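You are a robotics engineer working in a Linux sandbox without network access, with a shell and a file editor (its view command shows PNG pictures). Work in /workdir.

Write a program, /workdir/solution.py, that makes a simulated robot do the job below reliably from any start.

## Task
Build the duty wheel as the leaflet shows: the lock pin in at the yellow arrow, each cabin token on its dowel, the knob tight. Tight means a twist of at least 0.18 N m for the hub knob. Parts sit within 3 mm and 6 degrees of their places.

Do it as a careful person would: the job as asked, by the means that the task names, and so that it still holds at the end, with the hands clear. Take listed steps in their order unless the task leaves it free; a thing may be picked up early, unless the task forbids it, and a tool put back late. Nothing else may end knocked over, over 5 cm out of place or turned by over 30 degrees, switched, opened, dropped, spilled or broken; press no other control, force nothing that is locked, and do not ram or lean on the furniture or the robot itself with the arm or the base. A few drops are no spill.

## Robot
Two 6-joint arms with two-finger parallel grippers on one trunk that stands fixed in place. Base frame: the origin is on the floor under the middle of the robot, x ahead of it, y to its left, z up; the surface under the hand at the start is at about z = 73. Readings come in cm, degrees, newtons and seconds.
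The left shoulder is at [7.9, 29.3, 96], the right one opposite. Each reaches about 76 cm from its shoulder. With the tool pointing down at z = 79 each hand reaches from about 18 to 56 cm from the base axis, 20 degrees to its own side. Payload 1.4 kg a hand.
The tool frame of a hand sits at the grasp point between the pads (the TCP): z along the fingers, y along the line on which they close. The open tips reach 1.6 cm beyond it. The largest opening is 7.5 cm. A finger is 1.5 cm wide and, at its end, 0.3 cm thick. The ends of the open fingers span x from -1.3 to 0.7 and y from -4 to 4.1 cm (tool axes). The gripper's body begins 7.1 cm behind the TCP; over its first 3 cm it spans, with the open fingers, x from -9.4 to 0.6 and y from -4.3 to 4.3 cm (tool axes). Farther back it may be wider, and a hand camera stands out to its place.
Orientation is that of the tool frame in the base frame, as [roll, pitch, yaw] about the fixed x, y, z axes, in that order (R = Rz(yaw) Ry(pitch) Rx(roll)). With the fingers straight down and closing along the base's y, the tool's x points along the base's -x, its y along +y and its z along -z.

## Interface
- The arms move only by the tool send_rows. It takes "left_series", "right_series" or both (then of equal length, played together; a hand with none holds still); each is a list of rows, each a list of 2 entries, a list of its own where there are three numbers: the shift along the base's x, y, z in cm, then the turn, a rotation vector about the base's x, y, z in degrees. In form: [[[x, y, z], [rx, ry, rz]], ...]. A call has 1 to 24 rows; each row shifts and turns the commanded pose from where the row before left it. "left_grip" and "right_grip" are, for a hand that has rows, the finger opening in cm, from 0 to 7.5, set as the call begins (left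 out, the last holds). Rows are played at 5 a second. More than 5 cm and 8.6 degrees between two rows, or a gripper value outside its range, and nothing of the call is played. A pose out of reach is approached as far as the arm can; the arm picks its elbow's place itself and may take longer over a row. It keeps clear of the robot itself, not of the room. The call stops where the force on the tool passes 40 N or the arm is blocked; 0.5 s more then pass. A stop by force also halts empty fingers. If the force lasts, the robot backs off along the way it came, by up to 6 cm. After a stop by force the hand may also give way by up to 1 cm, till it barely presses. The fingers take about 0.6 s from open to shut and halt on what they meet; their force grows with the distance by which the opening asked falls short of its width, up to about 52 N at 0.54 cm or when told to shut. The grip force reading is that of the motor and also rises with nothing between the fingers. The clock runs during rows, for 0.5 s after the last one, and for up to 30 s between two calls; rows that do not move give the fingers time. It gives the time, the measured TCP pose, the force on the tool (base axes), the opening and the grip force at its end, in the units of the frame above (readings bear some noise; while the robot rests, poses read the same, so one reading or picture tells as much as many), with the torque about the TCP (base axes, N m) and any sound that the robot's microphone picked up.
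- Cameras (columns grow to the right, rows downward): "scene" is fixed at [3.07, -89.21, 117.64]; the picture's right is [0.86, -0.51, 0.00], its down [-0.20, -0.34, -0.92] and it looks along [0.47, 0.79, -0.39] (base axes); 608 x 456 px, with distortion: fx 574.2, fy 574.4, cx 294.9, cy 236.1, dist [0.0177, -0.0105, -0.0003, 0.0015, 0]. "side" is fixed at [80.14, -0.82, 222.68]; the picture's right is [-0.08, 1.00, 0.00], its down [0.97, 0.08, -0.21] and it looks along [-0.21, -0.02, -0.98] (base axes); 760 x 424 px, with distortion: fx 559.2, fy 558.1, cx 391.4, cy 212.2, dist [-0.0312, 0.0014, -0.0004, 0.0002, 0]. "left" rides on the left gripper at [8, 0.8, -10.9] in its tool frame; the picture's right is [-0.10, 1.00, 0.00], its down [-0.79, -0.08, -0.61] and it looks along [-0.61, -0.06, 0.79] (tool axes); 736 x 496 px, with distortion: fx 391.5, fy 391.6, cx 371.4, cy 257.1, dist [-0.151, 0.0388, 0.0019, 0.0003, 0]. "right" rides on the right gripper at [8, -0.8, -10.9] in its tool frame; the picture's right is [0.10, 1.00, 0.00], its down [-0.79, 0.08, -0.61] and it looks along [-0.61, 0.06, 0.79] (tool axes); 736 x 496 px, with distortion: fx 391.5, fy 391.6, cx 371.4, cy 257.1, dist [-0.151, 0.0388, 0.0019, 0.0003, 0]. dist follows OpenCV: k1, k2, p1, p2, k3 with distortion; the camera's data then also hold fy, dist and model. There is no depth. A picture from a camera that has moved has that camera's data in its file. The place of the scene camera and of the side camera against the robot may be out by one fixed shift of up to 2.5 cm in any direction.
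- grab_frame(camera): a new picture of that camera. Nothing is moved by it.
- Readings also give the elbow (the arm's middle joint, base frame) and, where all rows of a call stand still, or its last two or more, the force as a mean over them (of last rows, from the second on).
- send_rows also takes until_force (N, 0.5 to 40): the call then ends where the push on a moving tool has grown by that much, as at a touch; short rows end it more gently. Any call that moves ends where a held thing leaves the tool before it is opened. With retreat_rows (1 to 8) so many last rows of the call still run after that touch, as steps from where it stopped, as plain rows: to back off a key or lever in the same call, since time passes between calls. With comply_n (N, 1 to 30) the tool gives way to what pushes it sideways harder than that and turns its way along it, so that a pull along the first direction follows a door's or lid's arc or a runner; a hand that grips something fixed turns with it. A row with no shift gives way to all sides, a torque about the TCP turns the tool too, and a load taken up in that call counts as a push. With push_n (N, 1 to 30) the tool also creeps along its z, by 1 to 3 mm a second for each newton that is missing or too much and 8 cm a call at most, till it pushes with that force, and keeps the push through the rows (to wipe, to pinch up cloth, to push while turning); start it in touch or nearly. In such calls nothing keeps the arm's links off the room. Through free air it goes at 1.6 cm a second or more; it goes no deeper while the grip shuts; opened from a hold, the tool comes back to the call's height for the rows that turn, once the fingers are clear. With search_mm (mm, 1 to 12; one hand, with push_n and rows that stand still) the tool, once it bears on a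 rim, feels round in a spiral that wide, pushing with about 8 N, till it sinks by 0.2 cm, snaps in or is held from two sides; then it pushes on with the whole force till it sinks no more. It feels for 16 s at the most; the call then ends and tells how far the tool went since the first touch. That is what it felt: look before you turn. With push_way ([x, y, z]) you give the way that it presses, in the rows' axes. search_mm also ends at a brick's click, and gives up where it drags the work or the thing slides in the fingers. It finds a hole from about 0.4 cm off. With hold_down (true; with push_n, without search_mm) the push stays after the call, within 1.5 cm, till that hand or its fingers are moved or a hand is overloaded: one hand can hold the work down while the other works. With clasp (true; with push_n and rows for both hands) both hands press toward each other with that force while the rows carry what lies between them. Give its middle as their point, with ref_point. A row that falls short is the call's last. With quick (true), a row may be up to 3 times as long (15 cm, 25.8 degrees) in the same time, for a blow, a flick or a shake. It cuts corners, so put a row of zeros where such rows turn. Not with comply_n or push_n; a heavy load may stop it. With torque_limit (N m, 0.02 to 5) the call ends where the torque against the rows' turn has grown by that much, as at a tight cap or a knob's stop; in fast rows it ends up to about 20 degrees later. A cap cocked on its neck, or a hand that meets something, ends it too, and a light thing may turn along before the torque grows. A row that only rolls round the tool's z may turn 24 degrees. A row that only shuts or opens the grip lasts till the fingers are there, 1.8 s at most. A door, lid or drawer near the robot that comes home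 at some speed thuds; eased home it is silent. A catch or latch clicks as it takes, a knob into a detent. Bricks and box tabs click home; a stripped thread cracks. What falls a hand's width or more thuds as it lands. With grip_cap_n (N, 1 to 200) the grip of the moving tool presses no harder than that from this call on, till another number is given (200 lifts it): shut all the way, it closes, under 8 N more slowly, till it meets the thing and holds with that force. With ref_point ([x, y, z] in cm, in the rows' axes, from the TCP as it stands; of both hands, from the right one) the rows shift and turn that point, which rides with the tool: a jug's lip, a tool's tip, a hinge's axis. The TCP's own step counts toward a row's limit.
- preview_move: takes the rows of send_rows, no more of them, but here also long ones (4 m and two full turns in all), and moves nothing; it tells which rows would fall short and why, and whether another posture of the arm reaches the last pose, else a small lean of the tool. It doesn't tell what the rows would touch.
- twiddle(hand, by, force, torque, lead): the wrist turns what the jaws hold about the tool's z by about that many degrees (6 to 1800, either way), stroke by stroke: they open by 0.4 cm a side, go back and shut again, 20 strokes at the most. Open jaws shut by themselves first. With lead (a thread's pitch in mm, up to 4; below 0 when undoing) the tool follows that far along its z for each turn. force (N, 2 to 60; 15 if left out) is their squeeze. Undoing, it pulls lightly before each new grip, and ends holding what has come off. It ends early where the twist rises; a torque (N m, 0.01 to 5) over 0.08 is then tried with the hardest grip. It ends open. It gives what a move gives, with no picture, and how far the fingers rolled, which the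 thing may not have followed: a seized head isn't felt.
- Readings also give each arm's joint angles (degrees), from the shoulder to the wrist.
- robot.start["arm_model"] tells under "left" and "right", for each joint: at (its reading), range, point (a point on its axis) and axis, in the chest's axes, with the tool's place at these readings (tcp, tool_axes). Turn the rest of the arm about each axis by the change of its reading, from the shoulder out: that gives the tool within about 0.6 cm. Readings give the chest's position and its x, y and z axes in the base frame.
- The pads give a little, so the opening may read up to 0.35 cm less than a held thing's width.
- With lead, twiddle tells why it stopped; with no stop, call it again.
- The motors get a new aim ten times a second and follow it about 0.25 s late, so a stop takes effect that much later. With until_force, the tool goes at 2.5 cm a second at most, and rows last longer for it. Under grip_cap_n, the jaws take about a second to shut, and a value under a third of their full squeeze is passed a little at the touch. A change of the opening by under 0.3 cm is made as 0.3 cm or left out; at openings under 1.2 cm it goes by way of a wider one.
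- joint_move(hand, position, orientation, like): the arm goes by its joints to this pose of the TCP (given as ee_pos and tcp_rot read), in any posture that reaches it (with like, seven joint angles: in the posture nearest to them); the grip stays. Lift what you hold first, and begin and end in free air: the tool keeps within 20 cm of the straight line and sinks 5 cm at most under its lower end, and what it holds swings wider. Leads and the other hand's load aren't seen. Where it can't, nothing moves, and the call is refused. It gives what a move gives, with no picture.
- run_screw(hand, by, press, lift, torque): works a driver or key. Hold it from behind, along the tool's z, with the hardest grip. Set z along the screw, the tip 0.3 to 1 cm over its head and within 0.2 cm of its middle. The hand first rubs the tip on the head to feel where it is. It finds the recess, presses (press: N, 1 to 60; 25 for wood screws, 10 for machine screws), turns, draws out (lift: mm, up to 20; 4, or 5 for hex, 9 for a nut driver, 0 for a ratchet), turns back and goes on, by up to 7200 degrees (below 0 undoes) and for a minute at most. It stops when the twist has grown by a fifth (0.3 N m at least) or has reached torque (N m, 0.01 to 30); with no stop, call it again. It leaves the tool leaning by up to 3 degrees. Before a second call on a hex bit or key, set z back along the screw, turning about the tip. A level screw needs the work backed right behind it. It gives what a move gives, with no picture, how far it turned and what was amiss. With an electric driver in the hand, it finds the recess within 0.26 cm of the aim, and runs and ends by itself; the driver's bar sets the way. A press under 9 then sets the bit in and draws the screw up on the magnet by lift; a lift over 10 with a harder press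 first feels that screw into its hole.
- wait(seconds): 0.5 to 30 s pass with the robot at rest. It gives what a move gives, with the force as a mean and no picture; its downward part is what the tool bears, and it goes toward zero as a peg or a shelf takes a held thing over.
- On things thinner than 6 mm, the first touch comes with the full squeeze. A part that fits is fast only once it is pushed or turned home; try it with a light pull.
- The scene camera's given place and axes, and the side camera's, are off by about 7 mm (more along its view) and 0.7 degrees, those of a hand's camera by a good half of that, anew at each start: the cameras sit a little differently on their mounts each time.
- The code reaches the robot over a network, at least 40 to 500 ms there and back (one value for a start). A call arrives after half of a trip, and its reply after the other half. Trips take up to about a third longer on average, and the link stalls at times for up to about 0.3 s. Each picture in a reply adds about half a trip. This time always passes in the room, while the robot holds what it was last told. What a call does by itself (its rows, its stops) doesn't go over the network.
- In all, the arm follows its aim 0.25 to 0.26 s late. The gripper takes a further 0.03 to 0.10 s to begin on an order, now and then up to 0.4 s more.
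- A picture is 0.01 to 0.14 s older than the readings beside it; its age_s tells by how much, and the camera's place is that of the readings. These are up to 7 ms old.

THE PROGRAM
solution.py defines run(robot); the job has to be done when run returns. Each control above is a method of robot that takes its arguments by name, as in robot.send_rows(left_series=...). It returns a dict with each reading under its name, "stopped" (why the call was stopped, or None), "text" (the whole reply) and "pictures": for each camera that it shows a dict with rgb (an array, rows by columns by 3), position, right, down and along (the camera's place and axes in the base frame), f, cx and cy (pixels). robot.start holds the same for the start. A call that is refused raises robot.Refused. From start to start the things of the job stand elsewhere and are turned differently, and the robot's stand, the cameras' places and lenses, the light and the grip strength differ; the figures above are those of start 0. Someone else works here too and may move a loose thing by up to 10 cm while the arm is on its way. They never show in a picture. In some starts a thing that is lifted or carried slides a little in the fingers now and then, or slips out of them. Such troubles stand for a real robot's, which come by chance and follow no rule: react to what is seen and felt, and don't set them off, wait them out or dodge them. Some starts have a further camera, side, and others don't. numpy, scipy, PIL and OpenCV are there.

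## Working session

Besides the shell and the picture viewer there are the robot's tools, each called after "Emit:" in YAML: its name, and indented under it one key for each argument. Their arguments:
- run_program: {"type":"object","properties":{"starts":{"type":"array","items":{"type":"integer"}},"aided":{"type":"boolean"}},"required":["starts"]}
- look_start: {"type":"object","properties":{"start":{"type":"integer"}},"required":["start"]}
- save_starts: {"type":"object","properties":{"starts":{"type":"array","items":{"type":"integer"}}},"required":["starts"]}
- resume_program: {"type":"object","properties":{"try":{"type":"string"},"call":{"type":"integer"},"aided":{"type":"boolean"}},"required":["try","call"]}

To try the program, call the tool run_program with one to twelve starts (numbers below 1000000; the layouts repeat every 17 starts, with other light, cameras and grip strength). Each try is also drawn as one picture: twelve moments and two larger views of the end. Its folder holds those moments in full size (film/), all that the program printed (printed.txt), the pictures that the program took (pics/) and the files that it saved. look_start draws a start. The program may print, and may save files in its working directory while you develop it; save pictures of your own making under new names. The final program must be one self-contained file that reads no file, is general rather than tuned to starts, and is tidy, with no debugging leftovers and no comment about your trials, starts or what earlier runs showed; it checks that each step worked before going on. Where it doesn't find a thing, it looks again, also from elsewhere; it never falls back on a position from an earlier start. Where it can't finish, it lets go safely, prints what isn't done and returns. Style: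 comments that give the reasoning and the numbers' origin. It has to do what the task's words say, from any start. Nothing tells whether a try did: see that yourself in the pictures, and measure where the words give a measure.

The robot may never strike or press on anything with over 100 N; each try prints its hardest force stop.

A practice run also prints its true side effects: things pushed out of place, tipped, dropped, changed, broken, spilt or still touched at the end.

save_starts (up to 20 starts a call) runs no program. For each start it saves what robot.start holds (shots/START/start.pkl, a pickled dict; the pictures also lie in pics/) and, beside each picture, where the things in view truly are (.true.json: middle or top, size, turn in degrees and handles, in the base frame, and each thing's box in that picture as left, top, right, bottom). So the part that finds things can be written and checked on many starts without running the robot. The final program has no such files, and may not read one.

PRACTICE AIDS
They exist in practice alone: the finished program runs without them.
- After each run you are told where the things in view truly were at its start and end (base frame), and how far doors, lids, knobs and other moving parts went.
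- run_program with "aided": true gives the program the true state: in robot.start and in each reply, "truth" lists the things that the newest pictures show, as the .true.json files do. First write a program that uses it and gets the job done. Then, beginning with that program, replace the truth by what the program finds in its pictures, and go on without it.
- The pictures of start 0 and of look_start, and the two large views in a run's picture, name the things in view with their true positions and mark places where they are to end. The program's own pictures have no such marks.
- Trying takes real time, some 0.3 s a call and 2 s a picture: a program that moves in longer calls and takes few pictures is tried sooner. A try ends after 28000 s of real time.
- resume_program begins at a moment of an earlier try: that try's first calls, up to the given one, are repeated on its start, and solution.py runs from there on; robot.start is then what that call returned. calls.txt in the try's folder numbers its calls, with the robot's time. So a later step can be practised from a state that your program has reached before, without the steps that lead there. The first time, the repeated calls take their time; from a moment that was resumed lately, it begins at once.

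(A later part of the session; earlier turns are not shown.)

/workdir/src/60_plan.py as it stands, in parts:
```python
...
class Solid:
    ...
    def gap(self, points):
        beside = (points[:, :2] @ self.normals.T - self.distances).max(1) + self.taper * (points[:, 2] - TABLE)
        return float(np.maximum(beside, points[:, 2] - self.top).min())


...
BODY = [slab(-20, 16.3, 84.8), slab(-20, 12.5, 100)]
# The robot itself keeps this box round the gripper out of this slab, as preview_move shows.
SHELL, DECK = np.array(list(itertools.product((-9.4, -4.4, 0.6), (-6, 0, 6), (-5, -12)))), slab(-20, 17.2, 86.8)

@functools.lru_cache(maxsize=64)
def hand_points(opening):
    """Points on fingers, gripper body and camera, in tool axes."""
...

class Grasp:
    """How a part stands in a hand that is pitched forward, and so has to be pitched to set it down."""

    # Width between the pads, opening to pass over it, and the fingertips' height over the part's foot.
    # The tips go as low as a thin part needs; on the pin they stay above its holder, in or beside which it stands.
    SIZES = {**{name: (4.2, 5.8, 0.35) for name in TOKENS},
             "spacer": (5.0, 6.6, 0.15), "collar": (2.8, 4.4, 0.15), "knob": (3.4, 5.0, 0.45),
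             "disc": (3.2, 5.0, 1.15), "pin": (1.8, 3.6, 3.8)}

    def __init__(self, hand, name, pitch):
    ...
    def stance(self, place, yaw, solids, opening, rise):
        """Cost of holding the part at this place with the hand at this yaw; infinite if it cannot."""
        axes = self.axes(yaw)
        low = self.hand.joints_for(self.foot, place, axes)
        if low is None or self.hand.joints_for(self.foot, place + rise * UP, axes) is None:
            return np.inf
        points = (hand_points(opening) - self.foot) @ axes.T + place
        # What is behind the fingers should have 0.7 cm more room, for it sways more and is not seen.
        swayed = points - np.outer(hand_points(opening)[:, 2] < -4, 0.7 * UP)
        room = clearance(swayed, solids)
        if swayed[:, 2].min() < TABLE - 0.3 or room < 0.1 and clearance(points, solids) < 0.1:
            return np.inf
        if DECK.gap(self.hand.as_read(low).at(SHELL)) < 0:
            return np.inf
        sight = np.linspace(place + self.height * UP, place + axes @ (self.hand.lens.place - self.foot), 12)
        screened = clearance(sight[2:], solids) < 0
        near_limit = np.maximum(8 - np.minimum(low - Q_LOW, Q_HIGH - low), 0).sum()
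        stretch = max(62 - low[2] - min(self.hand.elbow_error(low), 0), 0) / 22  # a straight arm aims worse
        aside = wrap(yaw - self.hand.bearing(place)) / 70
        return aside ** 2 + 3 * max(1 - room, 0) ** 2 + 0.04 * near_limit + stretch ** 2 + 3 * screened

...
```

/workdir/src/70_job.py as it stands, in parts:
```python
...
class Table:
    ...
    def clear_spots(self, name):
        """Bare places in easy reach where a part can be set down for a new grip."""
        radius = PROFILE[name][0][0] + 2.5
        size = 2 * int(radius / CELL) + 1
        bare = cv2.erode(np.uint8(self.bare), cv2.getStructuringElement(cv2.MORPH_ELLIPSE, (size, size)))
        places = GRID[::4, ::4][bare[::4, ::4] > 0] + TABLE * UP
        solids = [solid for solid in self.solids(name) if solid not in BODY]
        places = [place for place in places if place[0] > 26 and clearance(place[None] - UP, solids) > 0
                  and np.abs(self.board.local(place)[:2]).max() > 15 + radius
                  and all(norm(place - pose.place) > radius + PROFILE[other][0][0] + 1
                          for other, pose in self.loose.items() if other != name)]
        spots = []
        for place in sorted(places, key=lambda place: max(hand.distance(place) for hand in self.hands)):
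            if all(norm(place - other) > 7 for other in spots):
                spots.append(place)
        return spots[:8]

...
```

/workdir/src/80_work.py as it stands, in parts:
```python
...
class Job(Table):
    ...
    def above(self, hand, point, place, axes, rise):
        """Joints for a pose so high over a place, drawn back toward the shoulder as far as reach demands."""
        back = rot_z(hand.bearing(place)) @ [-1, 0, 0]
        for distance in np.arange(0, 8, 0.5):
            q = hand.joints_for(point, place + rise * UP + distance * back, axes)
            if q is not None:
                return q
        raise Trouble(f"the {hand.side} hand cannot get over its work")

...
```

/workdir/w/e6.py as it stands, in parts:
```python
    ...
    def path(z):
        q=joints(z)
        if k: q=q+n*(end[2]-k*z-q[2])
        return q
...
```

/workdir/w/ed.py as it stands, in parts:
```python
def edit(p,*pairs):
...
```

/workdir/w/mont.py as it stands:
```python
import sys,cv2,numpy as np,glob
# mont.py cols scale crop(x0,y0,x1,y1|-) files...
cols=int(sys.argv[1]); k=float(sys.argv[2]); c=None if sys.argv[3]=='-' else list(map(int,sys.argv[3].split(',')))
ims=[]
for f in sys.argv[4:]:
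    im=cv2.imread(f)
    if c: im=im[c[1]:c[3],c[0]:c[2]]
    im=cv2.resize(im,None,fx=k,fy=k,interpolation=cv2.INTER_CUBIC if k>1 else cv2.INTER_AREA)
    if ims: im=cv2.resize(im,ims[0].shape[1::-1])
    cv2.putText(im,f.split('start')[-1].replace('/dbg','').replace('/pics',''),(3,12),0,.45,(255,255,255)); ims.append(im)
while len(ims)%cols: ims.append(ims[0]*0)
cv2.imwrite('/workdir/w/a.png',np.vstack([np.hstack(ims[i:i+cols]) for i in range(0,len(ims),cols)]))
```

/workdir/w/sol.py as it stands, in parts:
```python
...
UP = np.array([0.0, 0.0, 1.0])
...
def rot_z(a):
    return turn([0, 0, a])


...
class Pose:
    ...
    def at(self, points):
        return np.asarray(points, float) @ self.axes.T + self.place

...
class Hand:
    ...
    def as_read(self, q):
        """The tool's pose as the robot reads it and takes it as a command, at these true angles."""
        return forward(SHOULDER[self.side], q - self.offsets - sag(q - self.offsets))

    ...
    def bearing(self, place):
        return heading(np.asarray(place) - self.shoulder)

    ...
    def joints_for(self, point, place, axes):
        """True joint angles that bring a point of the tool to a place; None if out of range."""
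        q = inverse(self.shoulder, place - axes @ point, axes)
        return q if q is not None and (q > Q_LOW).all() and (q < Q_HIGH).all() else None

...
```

```bash
cd /workdir; python - <<'E'
import sys; sys.path.insert(0,'w')
from ed import edit
edit('src/60_plan.py',
(('# The robot itself keeps this box','@functools'),'''

'''),
('''class Grasp:
''','''def deck_room(hand, q):
    """How far the gripper is from where the robot would stop it, to keep it off the deck (limits from preview_move)."""
    fingers = hand_points(6.0)[hand_points(6.0)[:, 2] > -7]
    points = hand.as_read(q).at([*fingers, *itertools.product((-9.4, -4.4, 0.6), (-6, 0, 6), (-5, -12))])
    return np.maximum(points[:, 0] - 17.2, np.abs(points[:, 2] - 82.4) - 4.4).min()


class Grasp:
'''),
('''        low = self.hand.joints_for(self.foot, place, axes)
        if low is None or self.hand.joints_for(self.foot, place + rise * UP, axes) is None:
''','''        low, high = (self.hand.joints_for(self.foot, place + height * UP, axes) for height in (0, rise))
        if low is None or high is None:
'''),
('''        if DECK.gap(self.hand.as_read(low).at(SHELL)) < 0:
''','''        if points[:, 0].min() < 22 and min(deck_room(self.hand, low), deck_room(self.hand, high)) < 0:
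'''))
edit('src/80_work.py',
('''        """Joints for a pose so high over a place, drawn back toward the shoulder as far as reach demands."""
        back = rot_z(hand.bearing(place)) @ [-1, 0, 0]
        for distance in np.arange(0, 8, 0.5):
            q = hand.joints_for(point, place + rise * UP + distance * back, axes)
            if q is not None:
''','''        """Joints for a pose so high over a place, drawn back as far as reach demands or out as far as the deck does."""
        back, out = rot_z(hand.bearing(place))[:, 0] * -1, np.array([1, 0, 0])
        for distance, way in itertools.product(np.arange(0, 8, 0.5), (back, out)):
            q = hand.joints_for(point, place + rise * UP + distance * way, axes)
            if q is not None and deck_room(hand, q) > 1:
'''))
edit('src/70_job.py',('place[0] > 26 and','place[0] > 27.5 and'))
E
sed -n 28,60p src/60_plan.py; grep -n "DECK\|SHELL" src/*; cat runs/041_start102/printed.txt; grep -n "=====\|TROUBLE" runs/041_start102/trace.txt | cut -c1-200;  tail -45 runs/041_start102/trace.txt | cut -c1-220
```

```text
def slab(near, far, top):
    return Solid([[near, -99], [far, -99], [far, 99], [near, 99]], top)


# The deck that the arms stand on, and the arms' bases.
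BODY = [slab(-20, 16.3, 84.8), slab(-20, 12.5, 100)]


@functools.lru_cache(maxsize=64)
def hand_points(opening):
    """Points on fingers, gripper body and camera, in tool axes."""
    points = []
    for z in (1.7, 1.0, 0.3, -0.4, -1.1, -2.2, -3.6, -5.0, -6.5):
        thick = np.interp(-z, [-1.7, 1.04, 3.59, 4.8], [0.3, 0.8, 1.8, 2.6])
        back = np.interp(-z, [-1.7, -1.45, 2.15, 6.5], [-0.2, -0.9, -4.1, -8])
        for x, y in ((0.5, 0), (0.5, thick), (0.25 + back / 2, 0), (0.25 + back / 2, thick), (back, 0), (back, 0.4)):
            points += [(x, s * (y + opening / 2), z) for s in (1, -1)]
    points += itertools.product((-9.4, -4.4, 0.6), (-5, -2.5, 0, 2.5, 5), (-7.1, -12))
    camera = [(2, -9.6), (4, -10.5), (6.3, -10.5), (8, -10.5), (9.7, -9.5), (11.1, -11.4), (7.7, -14)]
    return np.array(points + [(x, y, z) for x, z in camera for y in (-2.9, -1, 1, 2.9)], float)


def deck_room(hand, q):
    """How far the gripper is from where the robot would stop it, to keep it off the deck (limits from preview_move)."""
    fingers = hand_points(6.0)[hand_points(6.0)[:, 2] > -7]
    points = hand.as_read(q).at([*fingers, *itertools.product((-9.4, -4.4, 0.6), (-6, 0, 6), (-5, -12))])
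    return np.maximum(points[:, 0] - 17.2, np.abs(points[:, 2] - 82.4) - 4.4).min()


class Grasp:
    """How a part stands in a hand that is pitched forward, and so has to be pitched to set it down."""

    # Width between the pads, opening to pass over it, and the fingertips' height over the part's foot.
Trouble: the left arm was stopped: stopped in row 8 (left hand): the held thing left the tool; the commanded pose is now the measured one.
Trouble: the collar is not where it was.
Trouble: the collar is not where it was.
Trouble: the collar is not where it was.
Trouble: the collar is not where it was.
Trouble: the collar is not where it was.
Not done: the collar is not on, the knob is not on, the knob is not tight.
7:[55 125s] ===== spacer DRAG
12:[66 166s] ===== spacer 2.96 left 44 6.75 -35.93 None
16:[68 170s] ===== spacer DRAG
21:[78 194s] ===== spacer 2.92 left 44 7.40 -35.93 None
25:[80 199s] ===== spacer DRAG
30:[90 223s] ===== spacer 3.00 left 44 -12.35 -35.93 None
47:[112 266s] ===== disc 1.52 right 30 -54.44 52.58 None
89:[167 377s] ===== pin 1.58 right 47 -9.74 19.86 None
104:[187 418s] ===== blue 2.72 right 40 56.23 17.74 None
121:[209 464s] ===== yellow 1.85 right 40 43.97 16.21 None
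134:[227 502s] ===== red 1.91 left 40 31.31 -41.40 None
160:[258 572s] ===== green 0.95 right 20 56.58 28.11 None
175:[279 620s] ===== purple 1.64 left 35 6.33 -30.89 None
195:[306 680s] ===== orange 1.99 right 40 50.90 13.62 None
212:[329 732s] ===== collar 2.10 left 44 -18.50 -35.79 None
217:[339 757s] TROUBLE the left arm was stopped: stopped in row 8 (left hand): the held thing left the tool; the commanded pose is now the measured one
223:[362 807s] ===== collar DRAG
228:[374 837s] ===== collar 2.18 right 35 24.74 22.68 None
229:[377 847s] TROUBLE the collar is not where it was
235:[392 880s] ===== collar 6.26 right 40 7.95 45.81 [36.  1. 73.]
237:[397 900s] TROUBLE the collar is not where it was
243:[417 945s] ===== collar DRAG
248:[429 976s] ===== collar 2.91 left 44 -26.06 -35.83 None
249:[431 980s] TROUBLE the collar is not where it was
255:[445 1015s] ===== collar 4.50 left 40 -8.13 -43.87 [36.  1. 73.]
257:[449 1032s] TROUBLE the collar is not where it was
263:[470 1082s] ===== collar DRAG
268:[481 1111s] ===== collar 3.21 right 44 14.70 22.70 None
269:[484 1130s] TROUBLE the collar is not where it was
[373 834s] drag [-6.27  3.31 -1.33] [2.0, -1.7, -2.4] [-35.39  51.64 109.68 -32.92   7.17 -84.23]
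[374 837s] CHECKPOINT put_collar3
[374 837s] ===== collar 2.18 right 35 24.74 22.68 None
[377 847s] TROUBLE the collar is not where it was
[379 852s] CHECKPOINT put_collar4
[381 854s] done collar [-0.04 -0.1  -0.43] 2.87 0.00 0.16
[383 859s] done collar [-0.01 -0.15 -0.09] 3.21 0.00 0.16
[386 869s] done collar [0.04 0.08 0.73] 4.03 0.00 0.09
[388 873s] done collar [-0.03  0.04  0.53] 3.83 0.00 0.12
[392 880s] ===== collar 6.26 right 40 7.95 45.81 [36.  1. 73.]
[395 896s] far [61.36 -0.26 76.08] 0.46
[397 900s] TROUBLE the collar is not where it was
[399 905s] CHECKPOINT put_collar5
[401 908s] done collar [ 0.03 -0.05 -0.43] 2.87 0.00 0.14
[403 912s] done collar [-0.01 -0.14 -0.1 ] 3.20 0.00 0.12
[406 922s] done collar [0.04 0.08 0.72] 4.02 0.00 0.09
[408 926s] done collar [-0.02  0.04  0.54] 3.84 0.00 0.16
[417 945s] ===== collar DRAG
[422 961s] grip 0.00 30.50
[426 969s] drag [ 0.45  0.06 -0.34] [-3.1, 1.5, 2.6] [-34.23  60.66  86.85 -20.59   7.09 -84.83]
[428 973s] drag [-6.31  3.18 -1.39] [2.8, -1.4, -1.5] [-35.55  51.79 109.54 -32.76   7.29 -83.95]
[429 976s] CHECKPOINT put_collar6
[429 976s] ===== collar 2.91 left 44 -26.06 -35.83 None
[431 980s] TROUBLE the collar is not where it was
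[433 985s] CHECKPOINT put_collar7
[436 992s] done collar [-0.02 -0.1  -0.45] 2.85 0.00 0.14
[438 997s] done collar [-0.02 -0.16 -0.08] 3.22 0.00 0.14
[441 1007s] done collar [0.01 0.01 0.15] 3.45 0.00 0.04
[443 1011s] done collar [ 0.01 -0.01 -0.2 ] 3.10 0.00 0.04
[445 1015s] ===== collar 4.50 left 40 -8.13 -43.87 [36.  1. 73.]
[447 1027s] far [61.44  0.01 75.83] 0.74
[449 1032s] TROUBLE the collar is not where it was
[451 1036s] CHECKPOINT put_collar8
[454 1044s] done collar [ 0.11 -0.05 -0.46] 2.84 0.00 0.09
[456 1049s] done collar [ 0.01 -0.08 -0.13] 3.17 0.00 0.12
[459 1059s] done collar [ 0.06 -0.1  -0.23] 3.07 0.00 0.04
[461 1063s] done collar [-0.02  0.04  0.55] 3.85 0.00 0.09
[470 1082s] ===== collar DRAG
[474 1096s] grip 0.00 23.60
[478 1104s] drag [ 0.39 -0.3  -0.38] [-3.5, 2.4, 2.8] [-34.43  61.34  85.38 -19.9    6.87 -85.14]
[480 1108s] drag [-6.3   3.25 -1.29] [2.0, -1.7, -2.3] [-35.41  51.86 108.78 -32.09   7.19 -84.17]
[481 1111s] CHECKPOINT put_collar9
[481 1111s] ===== collar 3.21 right 44 14.70 22.70 None
[484 1130s] TROUBLE the collar is not where it was
[487 1140s] GIVE UP
```

```bash
cd /workdir; cat src/20_view.py src/30_things.py
```

```text
# ----------------------------------------------------------------- pictures

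# The table in cells of half a centimetre; rows run along y, columns along x.
CELL = 0.5
GRID = np.stack(np.meshgrid(np.arange(10, 100, CELL), np.arange(-75, 75, CELL), [0.0]), -1)[:, :, 0]


class View:
    """A picture with the pose of its camera; the colours are balanced on the table's."""

    def __init__(self, picture, camera):
        self.place, self.axes = camera.place, camera.axes
        self.focal = np.array([picture["f"], picture.get("fy", picture["f"])])
        self.middle = np.array([picture["cx"], picture["cy"]])
        self.dist = np.array(picture.get("dist", [0] * 5), float)
        # The slight blur takes out most of the grain and leaves edges where they are.
        self.rgb = cv2.GaussianBlur(np.float32(picture["rgb"]), (0, 0), 0.7)
        self.hidden = np.zeros(self.rgb.shape[:2], np.float32)
        self.masks = {}

    def within(self, frame):
        """The same view, with the camera's pose given in another frame."""
        other = copy.copy(self)
        other.place, other.axes = frame.local(self.place), frame.axes.T @ self.axes
        return other

    def screened(self, mask):
        """The same view, with more of it hidden."""
        other = copy.copy(self)
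        other.hidden = np.maximum(self.hidden, mask)
        return other

    def project(self, points):
        c = (np.asarray(points, float) - self.place) @ self.axes
        depth = np.maximum(c[..., 2], 1e-3)
        x, y = np.clip(c[..., 0] / depth, -3, 3), np.clip(c[..., 1] / depth, -3, 3)
        r = np.minimum(x * x + y * y, 3)
        k1, k2, p1, p2 = self.dist[:4]
        g = 1 + k1 * r + k2 * r * r
        return np.stack([x * g + 2 * p1 * x * y + p2 * (r + 2 * x * x),
                         y * g + 2 * p2 * x * y + p1 * (r + 2 * y * y)], -1) * self.focal + self.middle

    def on_level(self, pixel, z):
        """Where a pixel's ray meets the level z; None if it does not."""
        lens = np.array([[self.focal[0], 0, self.middle[0]], [0, self.focal[1], self.middle[1]], [0, 0, 1]])
        flat = cv2.undistortPointsIter(np.array([[pixel]], float), lens, self.dist, None, None, (3, 30, 1e-8))
        ray = self.axes @ np.r_[flat.ravel(), 1]
        return self.place + ray * (z - self.place[2]) / ray[2] if ray[2] < -0.05 else None

    def sees(self, points):
        pixels = self.project(points)
        height, width = self.hidden.shape
        inside = ((pixels > 4) & (pixels < [width - 5, height - 5])).all(-1)
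        ahead = (np.asarray(points) - self.place) @ self.axes[:, 2] > 3
        return inside & ahead & (sample(self.hidden, pixels) < 0.5)

    def mask(self, colour):
        if colour not in self.masks:
            self.masks[colour] = np.float32(COLOURS[colour](*self.channels()))
        return self.masks[colour]

    def contrast(self, colour):
        if (colour,) not in self.masks:
            self.masks[(colour,)] = sum(share * channel for share, channel in zip(CONTRAST[colour], self.channels()))
        return self.masks[(colour,)]

    def channels(self):
        """Red over green, blue over green and brightness, as logarithms."""
        if "channels" not in self.masks:
            r, g, b = cv2.split(np.log(self.rgb + 10))
            self.masks["channels"] = (r - g, b - g, (r + g + b) / 3)
        return self.masks["channels"]

    def lightness(self, channel=0):
        """Logarithm of one channel: its steps are the same in light and in shade."""
        if channel not in self.masks:
            self.masks[channel] = np.log(self.rgb[..., channel] + 20)
        return self.masks[channel]

    def plan(self, image, z):
        """The image as seen from straight above on the level z, and which cells are in view."""
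        cells = GRID + z * UP
        return sample(image, self.project(cells)), self.sees(cells)


# The table is scaled to this colour.  The classes are drawn round the clusters that the
# materials then form in View.channels, with room for shade and glare.
TABLE_RGB = np.array([125.0, 100.0, 65.0])
COLOURS = {
    "red": lambda r, b, y: (r > 0.45) & (r + b > 0.27) & (b < 0.05),
    "orange": lambda r, b, y: (b < -0.75) & (r > np.minimum(0.45 - 0.14 * b, 0.66)) & (r < 1) & (y > 3.5),
    "yellow": lambda r, b, y: (b < -0.8) & (r < 0.38) & (r > 0),
    "green": lambda r, b, y: (r < -0.08) & (b < -0.42),
    "blue": lambda r, b, y: (b > 0.15) & (r < 0.1),
    "purple": lambda r, b, y: (b > 0.12) & (r > 0.22),
    "brass": lambda r, b, y: (b < -0.72) & (r > 0.25) & (r < 0.7),
    "black": lambda r, b, y: (r > -0.04) & (r < 0.42) & (b < 0.1) & ((b > -0.4) | (y < 3.6))
                             & (y < 4.12 + 1.5 * np.maximum(b + 0.28, 0)),
    "board": lambda r, b, y: (r < -0.05) & (b > -0.4) & (b < 0) & (y < 4.8),
    "cream": lambda r, b, y: (r > -0.1) & (r < 0.26) & (b > -0.34) & (b < -0.14) & (y > 4.5),
    "paper": lambda r, b, y: (np.abs(r) < 0.2) & (b > -0.22) & (y > 4.75),
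    "table": lambda r, b, y: (r > 0.08) & (r < 0.36) & (b < -0.32) & (b > -0.6) & (y > 4.1),
}
# Mixtures of the same channels that are higher on a part than on table, board or disc, shaded or not.
CONTRAST = {"red": (1, 0.3, 0), "orange": (0.5, -0.7, 0), "yellow": (0, -1, 0), "green": (-0.8, -0.5, 0),
            "blue": (-0.4, 0.9, 0), "purple": (0.4, 0.9, 0), "brass": (0, -0.8, -0.5), "black": (0.5, 0.3, -1)}
# Parts put on earlier that such a mixture does not tell from the part in hand.
LOOKALIKES = {"red": ["pin"], "orange": ["yellow"], "collar": ["yellow", "orange"], "knob": ["red", "purple", "pin"]}


def sample(image, pixels):
    flat = np.float32(pixels).reshape(-1, 2)
    padded = np.resize(flat, (len(flat) // 1024 + 1, 1024, 2))  # remap wants a map of modest sides
    values = cv2.remap(image, padded, None, cv2.INTER_LINEAR, borderMode=cv2.BORDER_REPLICATE)
    return values.reshape((-1,) + image.shape[2:])[:len(flat)].reshape(pixels.shape[:-1] + image.shape[2:])


def find_edges(view, marks, pixels, normals, reach):
    """How far along each normal the key image falls by more than floor, to a fraction of a pixel."""
    t = np.arange(-reach - 1, reach + 1.01, 0.5)
    profile = sample(marks.key, pixels[:, None] + normals[:, None] * t[:, None])
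    fall, t, floor = profile[:, :-4] - profile[:, 4:], t[2:-2], marks.floor
    # A near edge that is clear enough beats a stronger one farther off.
    best = (np.minimum(fall, 4 * floor + 0.2 * fall) * np.exp(-0.5 * (t / reach) ** 2)).argmax(1)
    offset, found = t[best], fall[np.arange(len(best)), best] > floor
    s = np.arange(-2.5, 2.51, 0.5)
    between = s[1:] - 0.25
    for _ in range(2):  # the middle of the colour change, which no threshold biases
        colours = sample(view.rgb, pixels[:, None] + normals[:, None] * (offset[:, None] + s)[..., None])
        change = (np.diff(colours, axis=1) * (colours[:, 8] - colours[:, 2])[:, None]).sum(-1)
        weight = np.maximum(change, 0) ** 2 * np.exp(-0.5 * (between / 1.8) ** 2) + 1e-9
        offset = offset + weight @ between / weight.sum(1)
    return offset, found & (np.abs(offset) < reach + 1)


@dataclass
class Marks:
    """Points on a thing's edges, in its own frame, and the image in which those edges show.

    Seen from the camera, the key image is higher by floor or more on the left of the tangents.
    """

    points: np.ndarray
    tangents: np.ndarray
    key: np.ndarray
    floor: float
    weight: float = 1.0

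    def moved(self, pose):
        return replace(self, points=pose.at(self.points), tangents=self.tangents @ pose.axes.T)

    def without(self, view, pose, hidden):
        shown = sample(hidden, view.project(pose.at(self.points))) < 0.5
        return replace(self, points=self.points[shown], tangents=self.tangents[shown])


def match_edges(view, pose, marks, reach, covered):
    """For each visible mark: its point, the edge found for it, the normal there and a weight."""
    rows = []
    for m in marks:
        world = pose.at(m.points)
        shown = view.sees(world)
        if covered is not None:
            shown &= sample(covered, view.project(world)) < 0.5
        if not shown.any():
            continue
        pixels = view.project(world[shown])
        along = view.project(world[shown] + 0.01 * m.tangents[shown] @ pose.axes.T) - pixels
        normals = along[:, ::-1] * [-1, 1] / (np.linalg.norm(along, axis=1, keepdims=True) + 1e-12)
        offset, found = find_edges(view, m, pixels, normals, reach)
        rows.append(np.c_[m.points[shown], pixels + normals * offset[:, None], normals, found * m.weight])
    return np.vstack(rows) if rows else np.zeros((0, 8))


def fit(view, guess, marks_for, leeway, reaches, covered=None):
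    """Move a model until its marks lie on the picture's edges.

    leeway is how far the guess may be out: three shifts in cm, three turns in degrees.
    Edges are sought within each of the reaches (pixels) in turn.
    """
    pose, swell = Pose(guess.place, guess.axes), 0.0
    # Blur and shade move all edges outward or inward by some 0.3 pixels.  That is fitted as
    # a seventh number, or it would be taken for a change of distance.
    prior = 1 / np.r_[leeway, 0.3] ** 2
    for reach in reaches:
        rows = match_edges(view, pose, marks_for(pose), reach, covered)
        if len(rows) < 6:
            return Pose(guess.place, guess.axes)
        points, targets, normals, weights = rows[:, :3], rows[:, 3:5], rows[:, 5:7], rows[:, 7]
        for _ in range(4):
            world = pose.at(points)
            pixels = view.project(world)
            miss = ((targets - pixels) * normals).sum(1) - swell
            slope = np.stack([((view.project(world + e) - pixels) * normals).sum(1) * 1000
                              for e in np.eye(3) / 1000], 1)
            slope = np.c_[slope, np.radians(np.cross(world - pose.place, slope)), np.ones(len(rows))]
            # Edges more than half the reach off are most likely another thing's.
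            w = weights / (1 + (2 * miss / reach) ** 2) ** 2 / (reach / 4) ** 2
            step = np.linalg.solve(slope.T @ (slope * w[:, None]) + np.diag(prior),
                                   slope.T @ (w * miss) + prior * np.r_[change(pose, guess), -swell])
            pose.place, pose.axes, swell = pose.place + step[:3], turn(step[3:6]) @ pose.axes, swell + step[6]
    good = (weights > 0) & (np.abs(miss) < 1.5)
    pose.count, pose.share = int(good.sum()), float(good.mean())
    pose.rows, pose.miss, pose.swell = rows, miss, swell  # DEV
    return pose


def fit_near(view, guess, marks_for, leeway, covered=None):
    """Fit from a guess that is good to some millimetres.

    A wide search can catch a stronger edge nearby, such as the leaflet's behind the board's.
    So where it fits badly, narrow ones are made from the guess and from all round it.
    """
    best = fit(view, guess, marks_for, leeway, (14, 9, 6, 4, 2.5, 2), covered)
    for shift in [0, *circle(0.8 * leeway[0], 0, 6)[0]]:
        if best.share > 0.85:
            break
        other = fit(view, Pose(guess.place + shift, guess.axes), marks_for, leeway, (6, 4, 2.5, 2), covered)
        best = other if other.count > 1.05 * best.count else best
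    return best


def line(a, b, count):
    a, b = np.array(a, float), np.array(b, float)
    return a + np.outer((np.arange(count) + 0.5) / count, b - a), np.tile((b - a) / norm(b - a), (count, 1))


def circle(radius, z, count, middle=(0, 0)):
    a = np.arange(count) * 2 * np.pi / count
    return (np.c_[middle[0] + radius * np.cos(a), middle[1] + radius * np.sin(a), np.full(count, z)],
            np.c_[-np.sin(a), np.cos(a), np.zeros(count)])


def joined(pieces):
    return np.vstack([p[0] for p in pieces]), np.vstack([p[1] for p in pieces])


def lathe(profile, middle=(0, 0), count=72):
    """Points on a round thing with this profile of (radius, height)."""
    return np.vstack([circle(radius, z, count, middle)[0] for radius, z in profile])


def outline(view, pose, profile, middle=(0, 0), spacing=4.0):
    """Points and tangents, some pixels apart, on the outline of a convex round thing."""
    points = lathe(profile, middle)
    c = (pose.at(points) - view.place) @ view.axes
    flat = c[:, :2] / np.maximum(c[:, 2:], 0.5) * view.focal
    hull = cv2.convexHull(np.float32(flat), clockwise=True, returnPoints=False).ravel()
    hull = np.r_[hull, hull[0]]
    run = np.r_[0, np.cumsum(np.linalg.norm(np.diff(flat[hull], axis=0), axis=1))]
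    at = np.linspace(0, run[-1], int(np.clip(run[-1] / spacing, 16, 160)), endpoint=False)
    piece = np.searchsorted(run, at, side="right") - 1
    start, way = points[hull[piece]], points[hull[piece + 1]] - points[hull[piece]]
    part = (at - run[piece]) / (run[piece + 1] - run[piece])
    return start + way * part[:, None], way / np.linalg.norm(way, axis=1, keepdims=True)


def paint(view, canvas, points):
    """Fill the convex shape of these points into a mask."""
    if ((points - view.place) @ view.axes[:, 2]).max() > 1:
        cv2.fillConvexPoly(canvas, cv2.convexHull(np.int32(view.project(points).round())), 1)
    return canvas


def grown(mask, pixels):
    return cv2.dilate(mask, cv2.getStructuringElement(cv2.MORPH_ELLIPSE, (2 * pixels + 1,) * 2))


# ------------------------------------------------------------------- things
# All sizes (cm) are measured from hand-camera pictures.  Round parts are given as
# profiles of (radius, height above their foot).

TOKENS = ["blue", "yellow", "red", "green", "purple", "orange"]  # leaflet: clockwise from the arrow
PROFILE = {name: [(2.08, 0), (2.08, 1.47), (2.05, 1.5)] for name in TOKENS}
PROFILE.update(spacer=[(2.5, 0), (2.5, 0.9)], collar=[(1.38, 0), (1.38, 0.8)],
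               knob=[(1.7, 0), (1.7, 1.7), (1.2, 2.2)], pin=[(0.9, 2.6), (0.9, 5.2), (0.6, 5.5)],
               disc=[(10, 0), (10, 0.8)])
HEIGHT = {**{name: profile[-1][1] for name, profile in PROFILE.items()}, "disc": 2.4}
COLOUR = {**{name: name for name in TOKENS},
          "spacer": "black", "knob": "black", "collar": "brass", "pin": "red", "disc": "cream"}
HUB = [(1.6, 0.8), (1.6, 2.4)]
DOWEL = [(0.4, 0.8), (0.4, 1.58), (0.3, 1.68)]
WHEEL = [(10.5, 0), (10.5, 1.7), (9.2, 3.2)]  # disc and tokens over the board's top, with a margin
SHANK = [(0.45, 0), (0.45, 2.6)]
BORE = 0.54
BOARD_TOP = TABLE + 1.4  # the board is 1.2 thick and stands on pads
# The board's frame has its origin on its top face and y toward the arrow; in the
# disc's frame y points to the red hole, so the two agree once the disc is locked.
STUD = [(0.5, 0), (0.5, 5.05)]
LOCK = np.array([0, 8.6, 0.0])


def dowel_of(token):
    return rot_z(-30 - 60 * TOKENS.index(token)) @ [0, 6.6, 0]


def board_marks(view, pose, rim_only=False):
    """The board's outline, its five ticks, its arrow and its six holes."""
    eye, key = pose.local(view.place), view.lightness(0)
    marks = []
    for quarter in map(rot_z, range(0, 360, 90)):
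        # On a side that faces the camera the outline is the foot, which shadows blur.
        near = (eye @ quarter)[1] > 15
        marks.append(Marks(*line(quarter @ [-14.5, 15, -1.2 * near], quarter @ [14.5, 15, -1.2 * near], 40),
                           key, 0.1, 0.3 if near else 1.0))
    if rim_only:
        return marks
    printed = []
    for sixth in map(rot_z, range(60, 360, 60)):
        printed += [line(sixth @ [0.1, 10.4, 0], sixth @ [0.1, 14.45, 0], 11),
                    line(sixth @ [-0.1, 14.45, 0], sixth @ [-0.1, 10.4, 0], 11),
                    line(sixth @ [0.03, 14.6, 0], sixth @ [-0.03, 14.6, 0], 3),
                    line(sixth @ [-0.03, 10.26, 0], sixth @ [0.03, 10.26, 0], 3)]
    arrow = np.array([[0, 10.42, 0], [1.8, 14.38, 0], [-1.8, 14.38, 0]])
    for a, b in zip(arrow, np.roll(arrow, -1, 0)):
        printed.append(line(0.9 * a + 0.1 * b, 0.1 * a + 0.9 * b, 12))
    holes = [circle(0.6, 0, 10, (rot_z(a) @ LOCK)[:2]) for a in range(0, 360, 60)]
    return marks + [Marks(*joined(printed), key, 0.1), Marks(*joined(holes), -key, 0.1, 0.3)]


def rim_marks(view):
    """The edge of the disc's cream face."""
    return [Marks(*circle(10, 0.8, 150), view.lightness(2), 0.12)]


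def mounted_rim_marks(view, pose):
    """The disc's outline on the board.  Its side may be lit like its face, but is never green."""
    points, tangents = circle(10, 0.8, 150)
    near = points[:, :2] @ pose.local(view.place)[:2] > 100
    return [Marks(points[~near], tangents[~near], view.lightness(2), 0.12),
            Marks(points[near] * [1, 1, 0], tangents[near], view.channels()[0], 0.08)]


def face_marks(view, pose):
    """The red ring and the dowels, which are warmer in colour than the face."""
    warmth = view.lightness(0) - view.lightness(2)
    dowels = joined([outline(view, pose, DOWEL, dowel_of(name)[:2]) for name in TOKENS])
    return [Marks(*circle(1.04, 0.8, 24, LOCK[:2]), warmth, 0.2), Marks(*dowels, warmth, 0.08)]


def hub_marks(view, pose):
    return [Marks(*outline(view, pose, HUB), view.lightness(0) - view.lightness(2), 0.08)]


def disc_marks(view, pose):
    bore = Marks(*circle(BORE, 2.4, 16), -view.lightness(0), 0.2)
    return rim_marks(view) + face_marks(view, pose) + hub_marks(view, pose) + [bore]


def part_marks(view, pose, name):
    """The outline of a small part, found where its colour ends."""
    points, tangents = outline(view, pose, PROFILE[name], spacing=2.5)
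    shown = points[:, 2] < 5.45  # seen aslant, the pin's flat top mirrors what lies behind it
    return [Marks(points[shown], tangents[shown], view.contrast(COLOUR[name]), 0.13)]


def find_board(view):
    """Rough pose of the board, up to quarter turns, as the best fitting dark green square."""
    green, seen = view.plan(view.mask("board"), BOARD_TOP)
    evidence = np.float32((2 * green - 1) * seen)
    steps = np.arange(-24, 24.1, CELL)
    cells = np.stack(np.meshgrid(steps, steps, [0.0]), -1)[:, :, 0]
    best = (0, None)
    for yaw in range(0, 90, 3):
        extent = np.abs(cells @ rot_z(yaw)).max(-1)
        # The middle counts for nothing, because the disc may lie there.
        template = (extent < 15) * (np.linalg.norm(cells, axis=-1) > 10.5) - 1.0 * (extent > 15) * (extent < 17)
        _, score, _, (column, row) = cv2.minMaxLoc(cv2.filter2D(evidence, -1, np.float32(template),
                                                                borderType=cv2.BORDER_CONSTANT))
        if score > best[0]:
            best = (score, Pose(GRID[row, column] + BOARD_TOP * UP, rot_z(yaw)))
    return best[1] if best[0] * CELL ** 2 > 150 else None  # a whole board scores about 700 cm^2


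def fit_board(view, guess, covered=None):
    """Exact pose of the board from a guess that is good to some 2 cm and 5 degrees."""
    leeway = [2, 2, 1.5, 3, 3, 4]
    rough = fit(view, guess, lambda pose: board_marks(view, pose, True), leeway, (30, 18, 10), covered)
    # That wide search can catch the leaflet's edge behind the board's, so the guess gets a try of its own.
    return max((fit(view, start, lambda pose: board_marks(view, pose), leeway, (10, 7, 4, 2.5, 2), covered)
                for start in (guess, rough)), key=lambda pose: pose.count)


def search_board(view, laden=False):
    """Exact pose of the board with no guess.  Only the arrow tells a half turn, so it has to be in view."""
    for tilt in (0, 4, -4):  # until it is calibrated, a camera may look higher or lower by that much
        frame = Pose(view.place, turn(tilt * view.axes[:, 0])) * Pose(-view.place)
        tilted = view.within(frame)
        rough = find_board(tilted)
        if rough is not None:
            covered = silhouette(tilted, rough, WHEEL) if laden else None
            fits = [fit_board(tilted, Pose(rough.place, rot_z(a) @ rough.axes), covered) for a in range(0, 360, 90)]
            best = max(fits, key=lambda pose: pose.count + 200 * arrow_share(tilted, pose))
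            if best.share > 0.8 and best.count > 100 and arrow_share(tilted, best) > 0.3:
                return frame * best
    return None


def arrow_share(view, pose):
    inside = pose.at([[x, y, 0] for x in (-0.4, 0, 0.4) for y in (12.2, 13, 13.8)])
    return float((sample(view.mask("yellow"), view.project(inside)) * view.sees(inside)).mean())


def silhouette(view, pose, profile, middle=(0, 0)):
    return paint(view, np.zeros_like(view.hidden), pose.at(lathe(profile, middle, 24)))


def likeness(view, pose, name):
    """From 0 to 1: how well the part's colour fills its outline and stops there."""
    inside = silhouette(view, pose, PROFILE[name])
    band = grown(inside, 5) - grown(inside, 2)
    free, colour = 1 - view.hidden, view.mask(COLOUR[name])
    whole = view.sees(pose.at(lathe(PROFILE[name], count=24))).mean()
    if whole < 0.5 or not (band * free).any():
        return 0.0
    filled = (colour * inside * free).sum() / max((inside * free).sum(), 1)
    spilt = (colour * band * free).sum() / (band * free).sum()
    return float(min(filled / 0.6, 1) * (1 - 0.6 * spilt) * pose.share * min(whole / 0.8, 1))  # lettering takes up to 40 %


def fit_part(view, guess, name, leeway=1.0, reaches=(8, 5, 3, 2), covered=None):
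    """A part that stands upright on a level which the arm knows to 2 mm."""
    pose = fit(view, guess, lambda pose: part_marks(view, pose, name), [leeway, leeway, 0.2, 0.3, 0.3, 1], reaches, covered)
    pose.score = likeness(view, pose, name)
    return pose


def spot_parts(view, name, level=TABLE):
    """All patches that could be this part standing on that level, best first."""
    mask = np.uint8(view.mask(COLOUR[name]) * (1 - view.hidden))
    mask = cv2.morphologyEx(cv2.morphologyEx(mask, cv2.MORPH_OPEN, np.ones((2, 2))), cv2.MORPH_CLOSE, np.ones((5, 5)))
    _, _, stats, middles = cv2.connectedComponentsWithStats(mask)
    height = (PROFILE[name][0][1] + PROFILE[name][-1][1]) / 2
    found = []
    for area, middle in zip(stats[1:, cv2.CC_STAT_AREA], middles[1:]):
        place = view.on_level(middle, level + height) if area > 40 else None
        if place is not None and on_table(place):
            guess = Pose(place - height * UP)
            if 0.3 < area / max(silhouette(view, guess, PROFILE[name]).sum(), 1) < 2.2:
                found.append(fit_part(view, guess, name))
    return sorted(found, key=lambda pose: -pose.score)


def on_table(place):
    """Within the stretch that the arms can work on."""
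    return 14 < place[0] < 88 and abs(place[1]) < 66


def fit_disc(view, guess, leeway=(2, 2, 0.3, 0.5, 0.5, 5), covered=None):
    rough = fit(view, guess, lambda _: rim_marks(view), leeway, (25, 12, 6), covered)
    return fit(view, rough, lambda pose: disc_marks(view, pose), leeway, (8, 5, 3, 2), covered)


def spot_disc(view, level=TABLE):
    """The disc as a cream circle, turned to where its rim shows the red ring."""
    cream, seen = view.plan(view.mask("cream"), level + 0.8)
    steps = np.arange(-13, 13.1, CELL)
    radius = np.hypot(*np.meshgrid(steps, steps))
    template = np.float32(1.0 * (radius < 10) - 1.0 * (radius > 10) * (radius < 13))
    match = cv2.filter2D(np.float32((2 * cream - 1) * seen), -1, template, borderType=cv2.BORDER_CONSTANT)
    _, score, _, (column, row) = cv2.minMaxLoc(match)
    if score * CELL ** 2 < 230:  # a whole disc scores about 500 cm^2
        return None
    rough = fit(view, Pose(GRID[row, column] + level * UP), lambda _: rim_marks(view),
                [2, 2, 0.3, 0.5, 0.5, 1], (20, 10, 5, 3))
    ring = circle(0.82, 0.8, 16, LOCK[:2])[0]
    yaws = np.arange(0, 360, 1.5)
    redness = [sample(view.mask("red"), view.project(rough.at(ring @ rot_z(a).T))).mean() for a in yaws]
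    if max(redness) < 0.3:
        return None
    pose = fit_disc(view, Pose(rough.place, rough.axes @ rot_z(yaws[np.argmax(redness)])))
    pose.score = pose.share
    return pose
```

```bash
cd /workdir; sed -n 212,256p runs/041_start102/trace.txt | cut -c1-200; ls runs/041_start102/dbg/*.jpg | tail -62 | xargs -n1 basename | tr '\n' ' '; D=runs/041_start102/dbg; python w/mont.py 3 0.8 - $D/0362.jpg $D/0365.jpg $D/0371.jpg $D/0377.jpg $D/0392.jpg $D/0395.jpg $D/0397.jpg $D/0447.jpg $D/0449.jpg
```

```text
[329 732s] ===== collar 2.10 left 44 -18.50 -35.79 None
[332 741s] far [60.22 12.07 72.65] 0.99
[334 745s] near [60.52 12.22 72.42] 0.57 miss [ 0.43  0.13 -0.11] J3 89
[336 750s] near [60.6  12.19 72.33] 0.71 miss [ 0.14  0.06 -0.11] J3 88
[337 752s] grip 2.66 40.70
[339 757s] TROUBLE the left arm was stopped: stopped in row 8 (left hand): the held thing left the tool; the commanded pose is now the measured one
[344 767s] CHECKPOINT put_collar2
[346 771s] done collar [ 0.03 -0.02 -0.23] 3.07 0.00 0.07
[348 775s] done collar [-0.   -0.12 -0.13] 3.17 0.00 0.11
[351 784s] done collar [-0.01 -0.03 -0.32] 2.98 0.00 0.02
[353 788s] done collar [-0.02  0.04  0.55] 3.85 0.00 0.14
[362 807s] ===== collar DRAG
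[367 822s] grip 0.00 20.60
[371 830s] drag [ 0.43  0.03 -0.3 ] [-3.4, 1.8, 3.1] [-34.22  60.56  86.85 -20.6    6.91 -84.94]
[373 834s] drag [-6.27  3.31 -1.33] [2.0, -1.7, -2.4] [-35.39  51.64 109.68 -32.92   7.17 -84.23]
[374 837s] CHECKPOINT put_collar3
[374 837s] ===== collar 2.18 right 35 24.74 22.68 None
[377 847s] TROUBLE the collar is not where it was
[379 852s] CHECKPOINT put_collar4
[381 854s] done collar [-0.04 -0.1  -0.43] 2.87 0.00 0.16
[383 859s] done collar [-0.01 -0.15 -0.09] 3.21 0.00 0.16
[386 869s] done collar [0.04 0.08 0.73] 4.03 0.00 0.09
[388 873s] done collar [-0.03  0.04  0.53] 3.83 0.00 0.12
[392 880s] ===== collar 6.26 right 40 7.95 45.81 [36.  1. 73.]
[395 896s] far [61.36 -0.26 76.08] 0.46
[397 900s] TROUBLE the collar is not where it was
[399 905s] CHECKPOINT put_collar5
[401 908s] done collar [ 0.03 -0.05 -0.43] 2.87 0.00 0.14
[403 912s] done collar [-0.01 -0.14 -0.1 ] 3.20 0.00 0.12
[406 922s] done collar [0.04 0.08 0.72] 4.02 0.00 0.09
[408 926s] done collar [-0.02  0.04  0.54] 3.84 0.00 0.16
[417 945s] ===== collar DRAG
[422 961s] grip 0.00 30.50
[426 969s] drag [ 0.45  0.06 -0.34] [-3.1, 1.5, 2.6] [-34.23  60.66  86.85 -20.59   7.09 -84.83]
[428 973s] drag [-6.31  3.18 -1.39] [2.8, -1.4, -1.5] [-35.55  51.79 109.54 -32.76   7.29 -83.95]
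[429 976s] CHECKPOINT put_collar6
[429 976s] ===== collar 2.91 left 44 -26.06 -35.83 None
[431 980s] TROUBLE the collar is not where it was
[433 985s] CHECKPOINT put_collar7
[436 992s] done collar [-0.02 -0.1  -0.45] 2.85 0.00 0.14
[438 997s] done collar [-0.02 -0.16 -0.08] 3.22 0.00 0.14
[441 1007s] done collar [0.01 0.01 0.15] 3.45 0.00 0.04
[443 1011s] done collar [ 0.01 -0.01 -0.2 ] 3.10 0.00 0.04
[445 1015s] ===== collar 4.50 left 40 -8.13 -43.87 [36.  1. 73.]
[447 1027s] far [61.44  0.01 75.83] 0.74
0319.jpg 0321.jpg 0323.jpg 0325.jpg 0329.jpg 0332.jpg 0334.jpg 0336.jpg 0346.jpg 0348.jpg 0351.jpg 0353.jpg 0356.jpg 0358.jpg 0360.jpg 0362.jpg 0365.jpg 0369.jpg 0371.jpg 0373.jpg 0377.jpg 0381.jpg 0383.jpg 0386.jpg 0388.jpg 0390.jpg 0392.jpg 0395.jpg 0397.jpg 0401.jpg 0403.jpg 0406.jpg 0408.jpg 0411.jpg 0413.jpg 0415.jpg 0417.jpg 0420.jpg 0424.jpg 0426.jpg 0428.jpg 0431.jpg 0436.jpg 0438.jpg 0441.jpg 0443.jpg 0445.jpg 0447.jpg 0449.jpg 0454.jpg 0456.jpg 0459.jpg 0461.jpg 0464.jpg 0466.jpg 0468.jpg 0470.jpg 0473.jpg 0476.jpg 0478.jpg 0480.jpg 0484.jpg 
```

View /workdir/w/a.png

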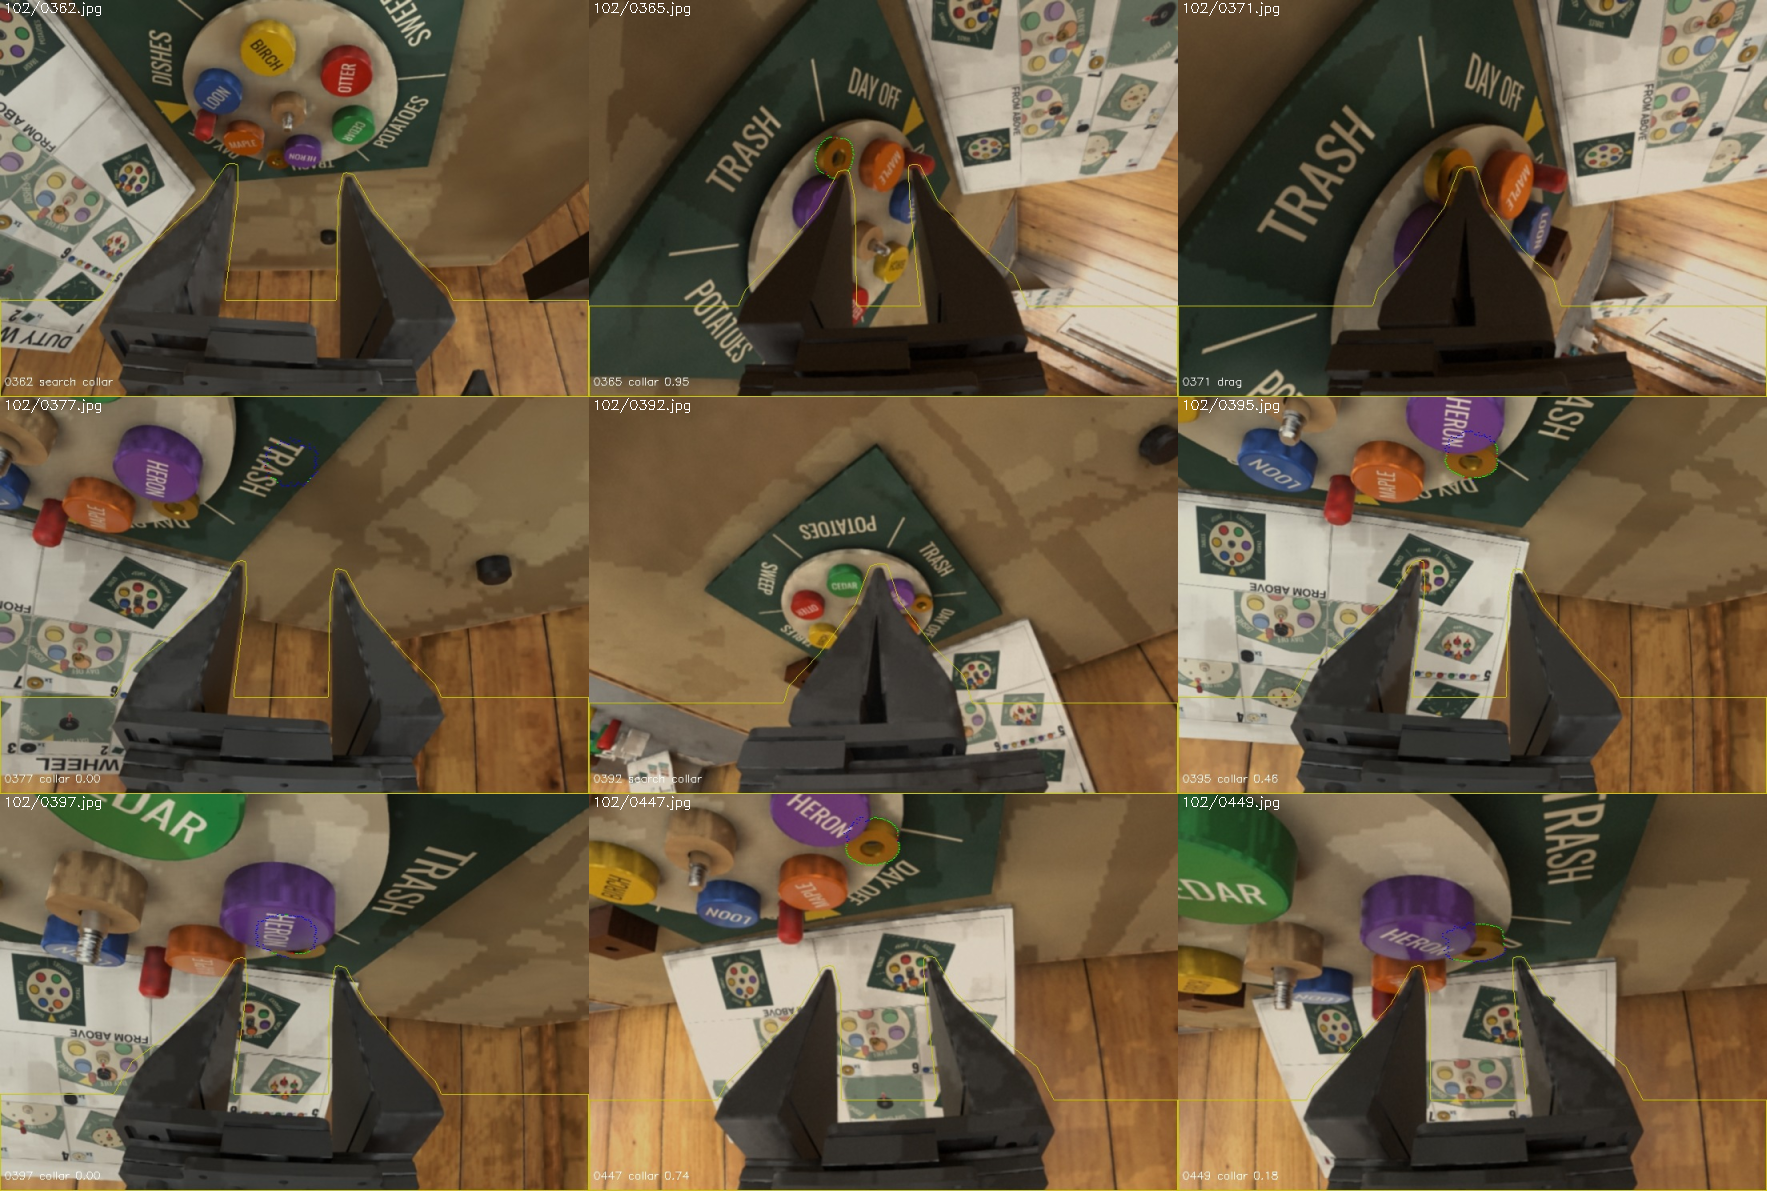

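```bash
cd /workdir; sed -n 5,34p runs/041_start102/trace.txt | cut -c1-200; D=runs/041_start102/dbg; ls $D/00[5-9]*.jpg | xargs -n1 basename | tr '\n' ' '; grep -c DRAG runs/0[34]*/trace.txt | grep -v ":0"
```

```text
[55 125s] stood 0.96 0.98 311 316 [ 0.12  0.17 -0.01  0.22 -0.17  0.11]
[55 125s] CHECKPOINT put_spacer1
[55 125s] ===== spacer DRAG
[59 151s] grip 0.00 17.00
[63 159s] drag [ 0.48  0.03 -0.25] [-5.0, 0.2, 1.7] [  2.31  82.46  47.72  -3.62   3.66 -87.13]
[65 163s] drag [-6.67 -0.66 -0.89] [3.7, 0.0, -1.6] [  1.86  67.52  82.93 -23.52   3.99 -86.83]
[66 166s] CHECKPOINT put_spacer2
[66 166s] ===== spacer 2.96 left 44 6.75 -35.93 None
[68 170s] moved spacer [69.55 37.69 72.87] [74.18 39.03 72.35]
[68 170s] far [74.34 39.05 72.25] 0.95
[68 170s] CHECKPOINT put_spacer3
[68 170s] ===== spacer DRAG
[71 179s] grip 0.00 9.90
[75 187s] drag [0.72 0.15 0.01] [-5.0, -0.3, 1.9] [  2.38  78.26  57.24  -9.31   4.08 -86.96]
[77 191s] drag [-6.46 -0.7  -0.64] [4.1, 0.5, -2.0] [  1.65  65.54  88.28 -27.17   4.87 -86.57]
[78 194s] CHECKPOINT put_spacer4
[78 194s] ===== spacer 2.92 left 44 7.40 -35.93 None
[80 199s] moved spacer [67.9  38.21 72.25] [71.37 38.96 72.39]
[80 199s] far [71.49 38.97 72.32] 0.96
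[80 199s] CHECKPOINT put_spacer5
[80 199s] ===== spacer DRAG
[83 208s] grip 0.00 0.10
[87 216s] drag [ 0.72  0.18 -0.11] [-3.1, 0.2, 3.6] [  2.5   71.95  71.38 -17.18   4.15 -86.98]
[89 220s] drag [-6.04 -0.72  0.1 ] [3.0, 0.9, -0.7] [  1.74  61.12  97.67 -33.29   4.76 -86.33]
[90 223s] CHECKPOINT put_spacer6
[90 223s] ===== spacer 3.00 left 44 -12.35 -35.93 None
[92 228s] far [66.37 38.36 72.35] 0.91
[94 232s] near [66.36 38.6  72.33] 0.74 miss [-0.1   0.16  0.1 ] J3 69
[96 237s] near [66.34 38.57 72.33] 0.83 miss [-0.13 -0.14 -0.13] J3 69
[97 239s] grip 4.79 41.70
0057.jpg 0061.jpg 0063.jpg 0065.jpg 0068.jpg 0070.jpg 0073.jpg 0075.jpg 0077.jpg 0080.jpg 0082.jpg 0085.jpg 0087.jpg 0089.jpg 0092.jpg 0094.jpg 0096.jpg runs/036_start68/trace.txt:2
runs/036_start69/trace.txt:1
runs/040_start85/trace.txt:2
runs/041_start102/trace.txt:6
runs/041_start103/trace.txt:1
```

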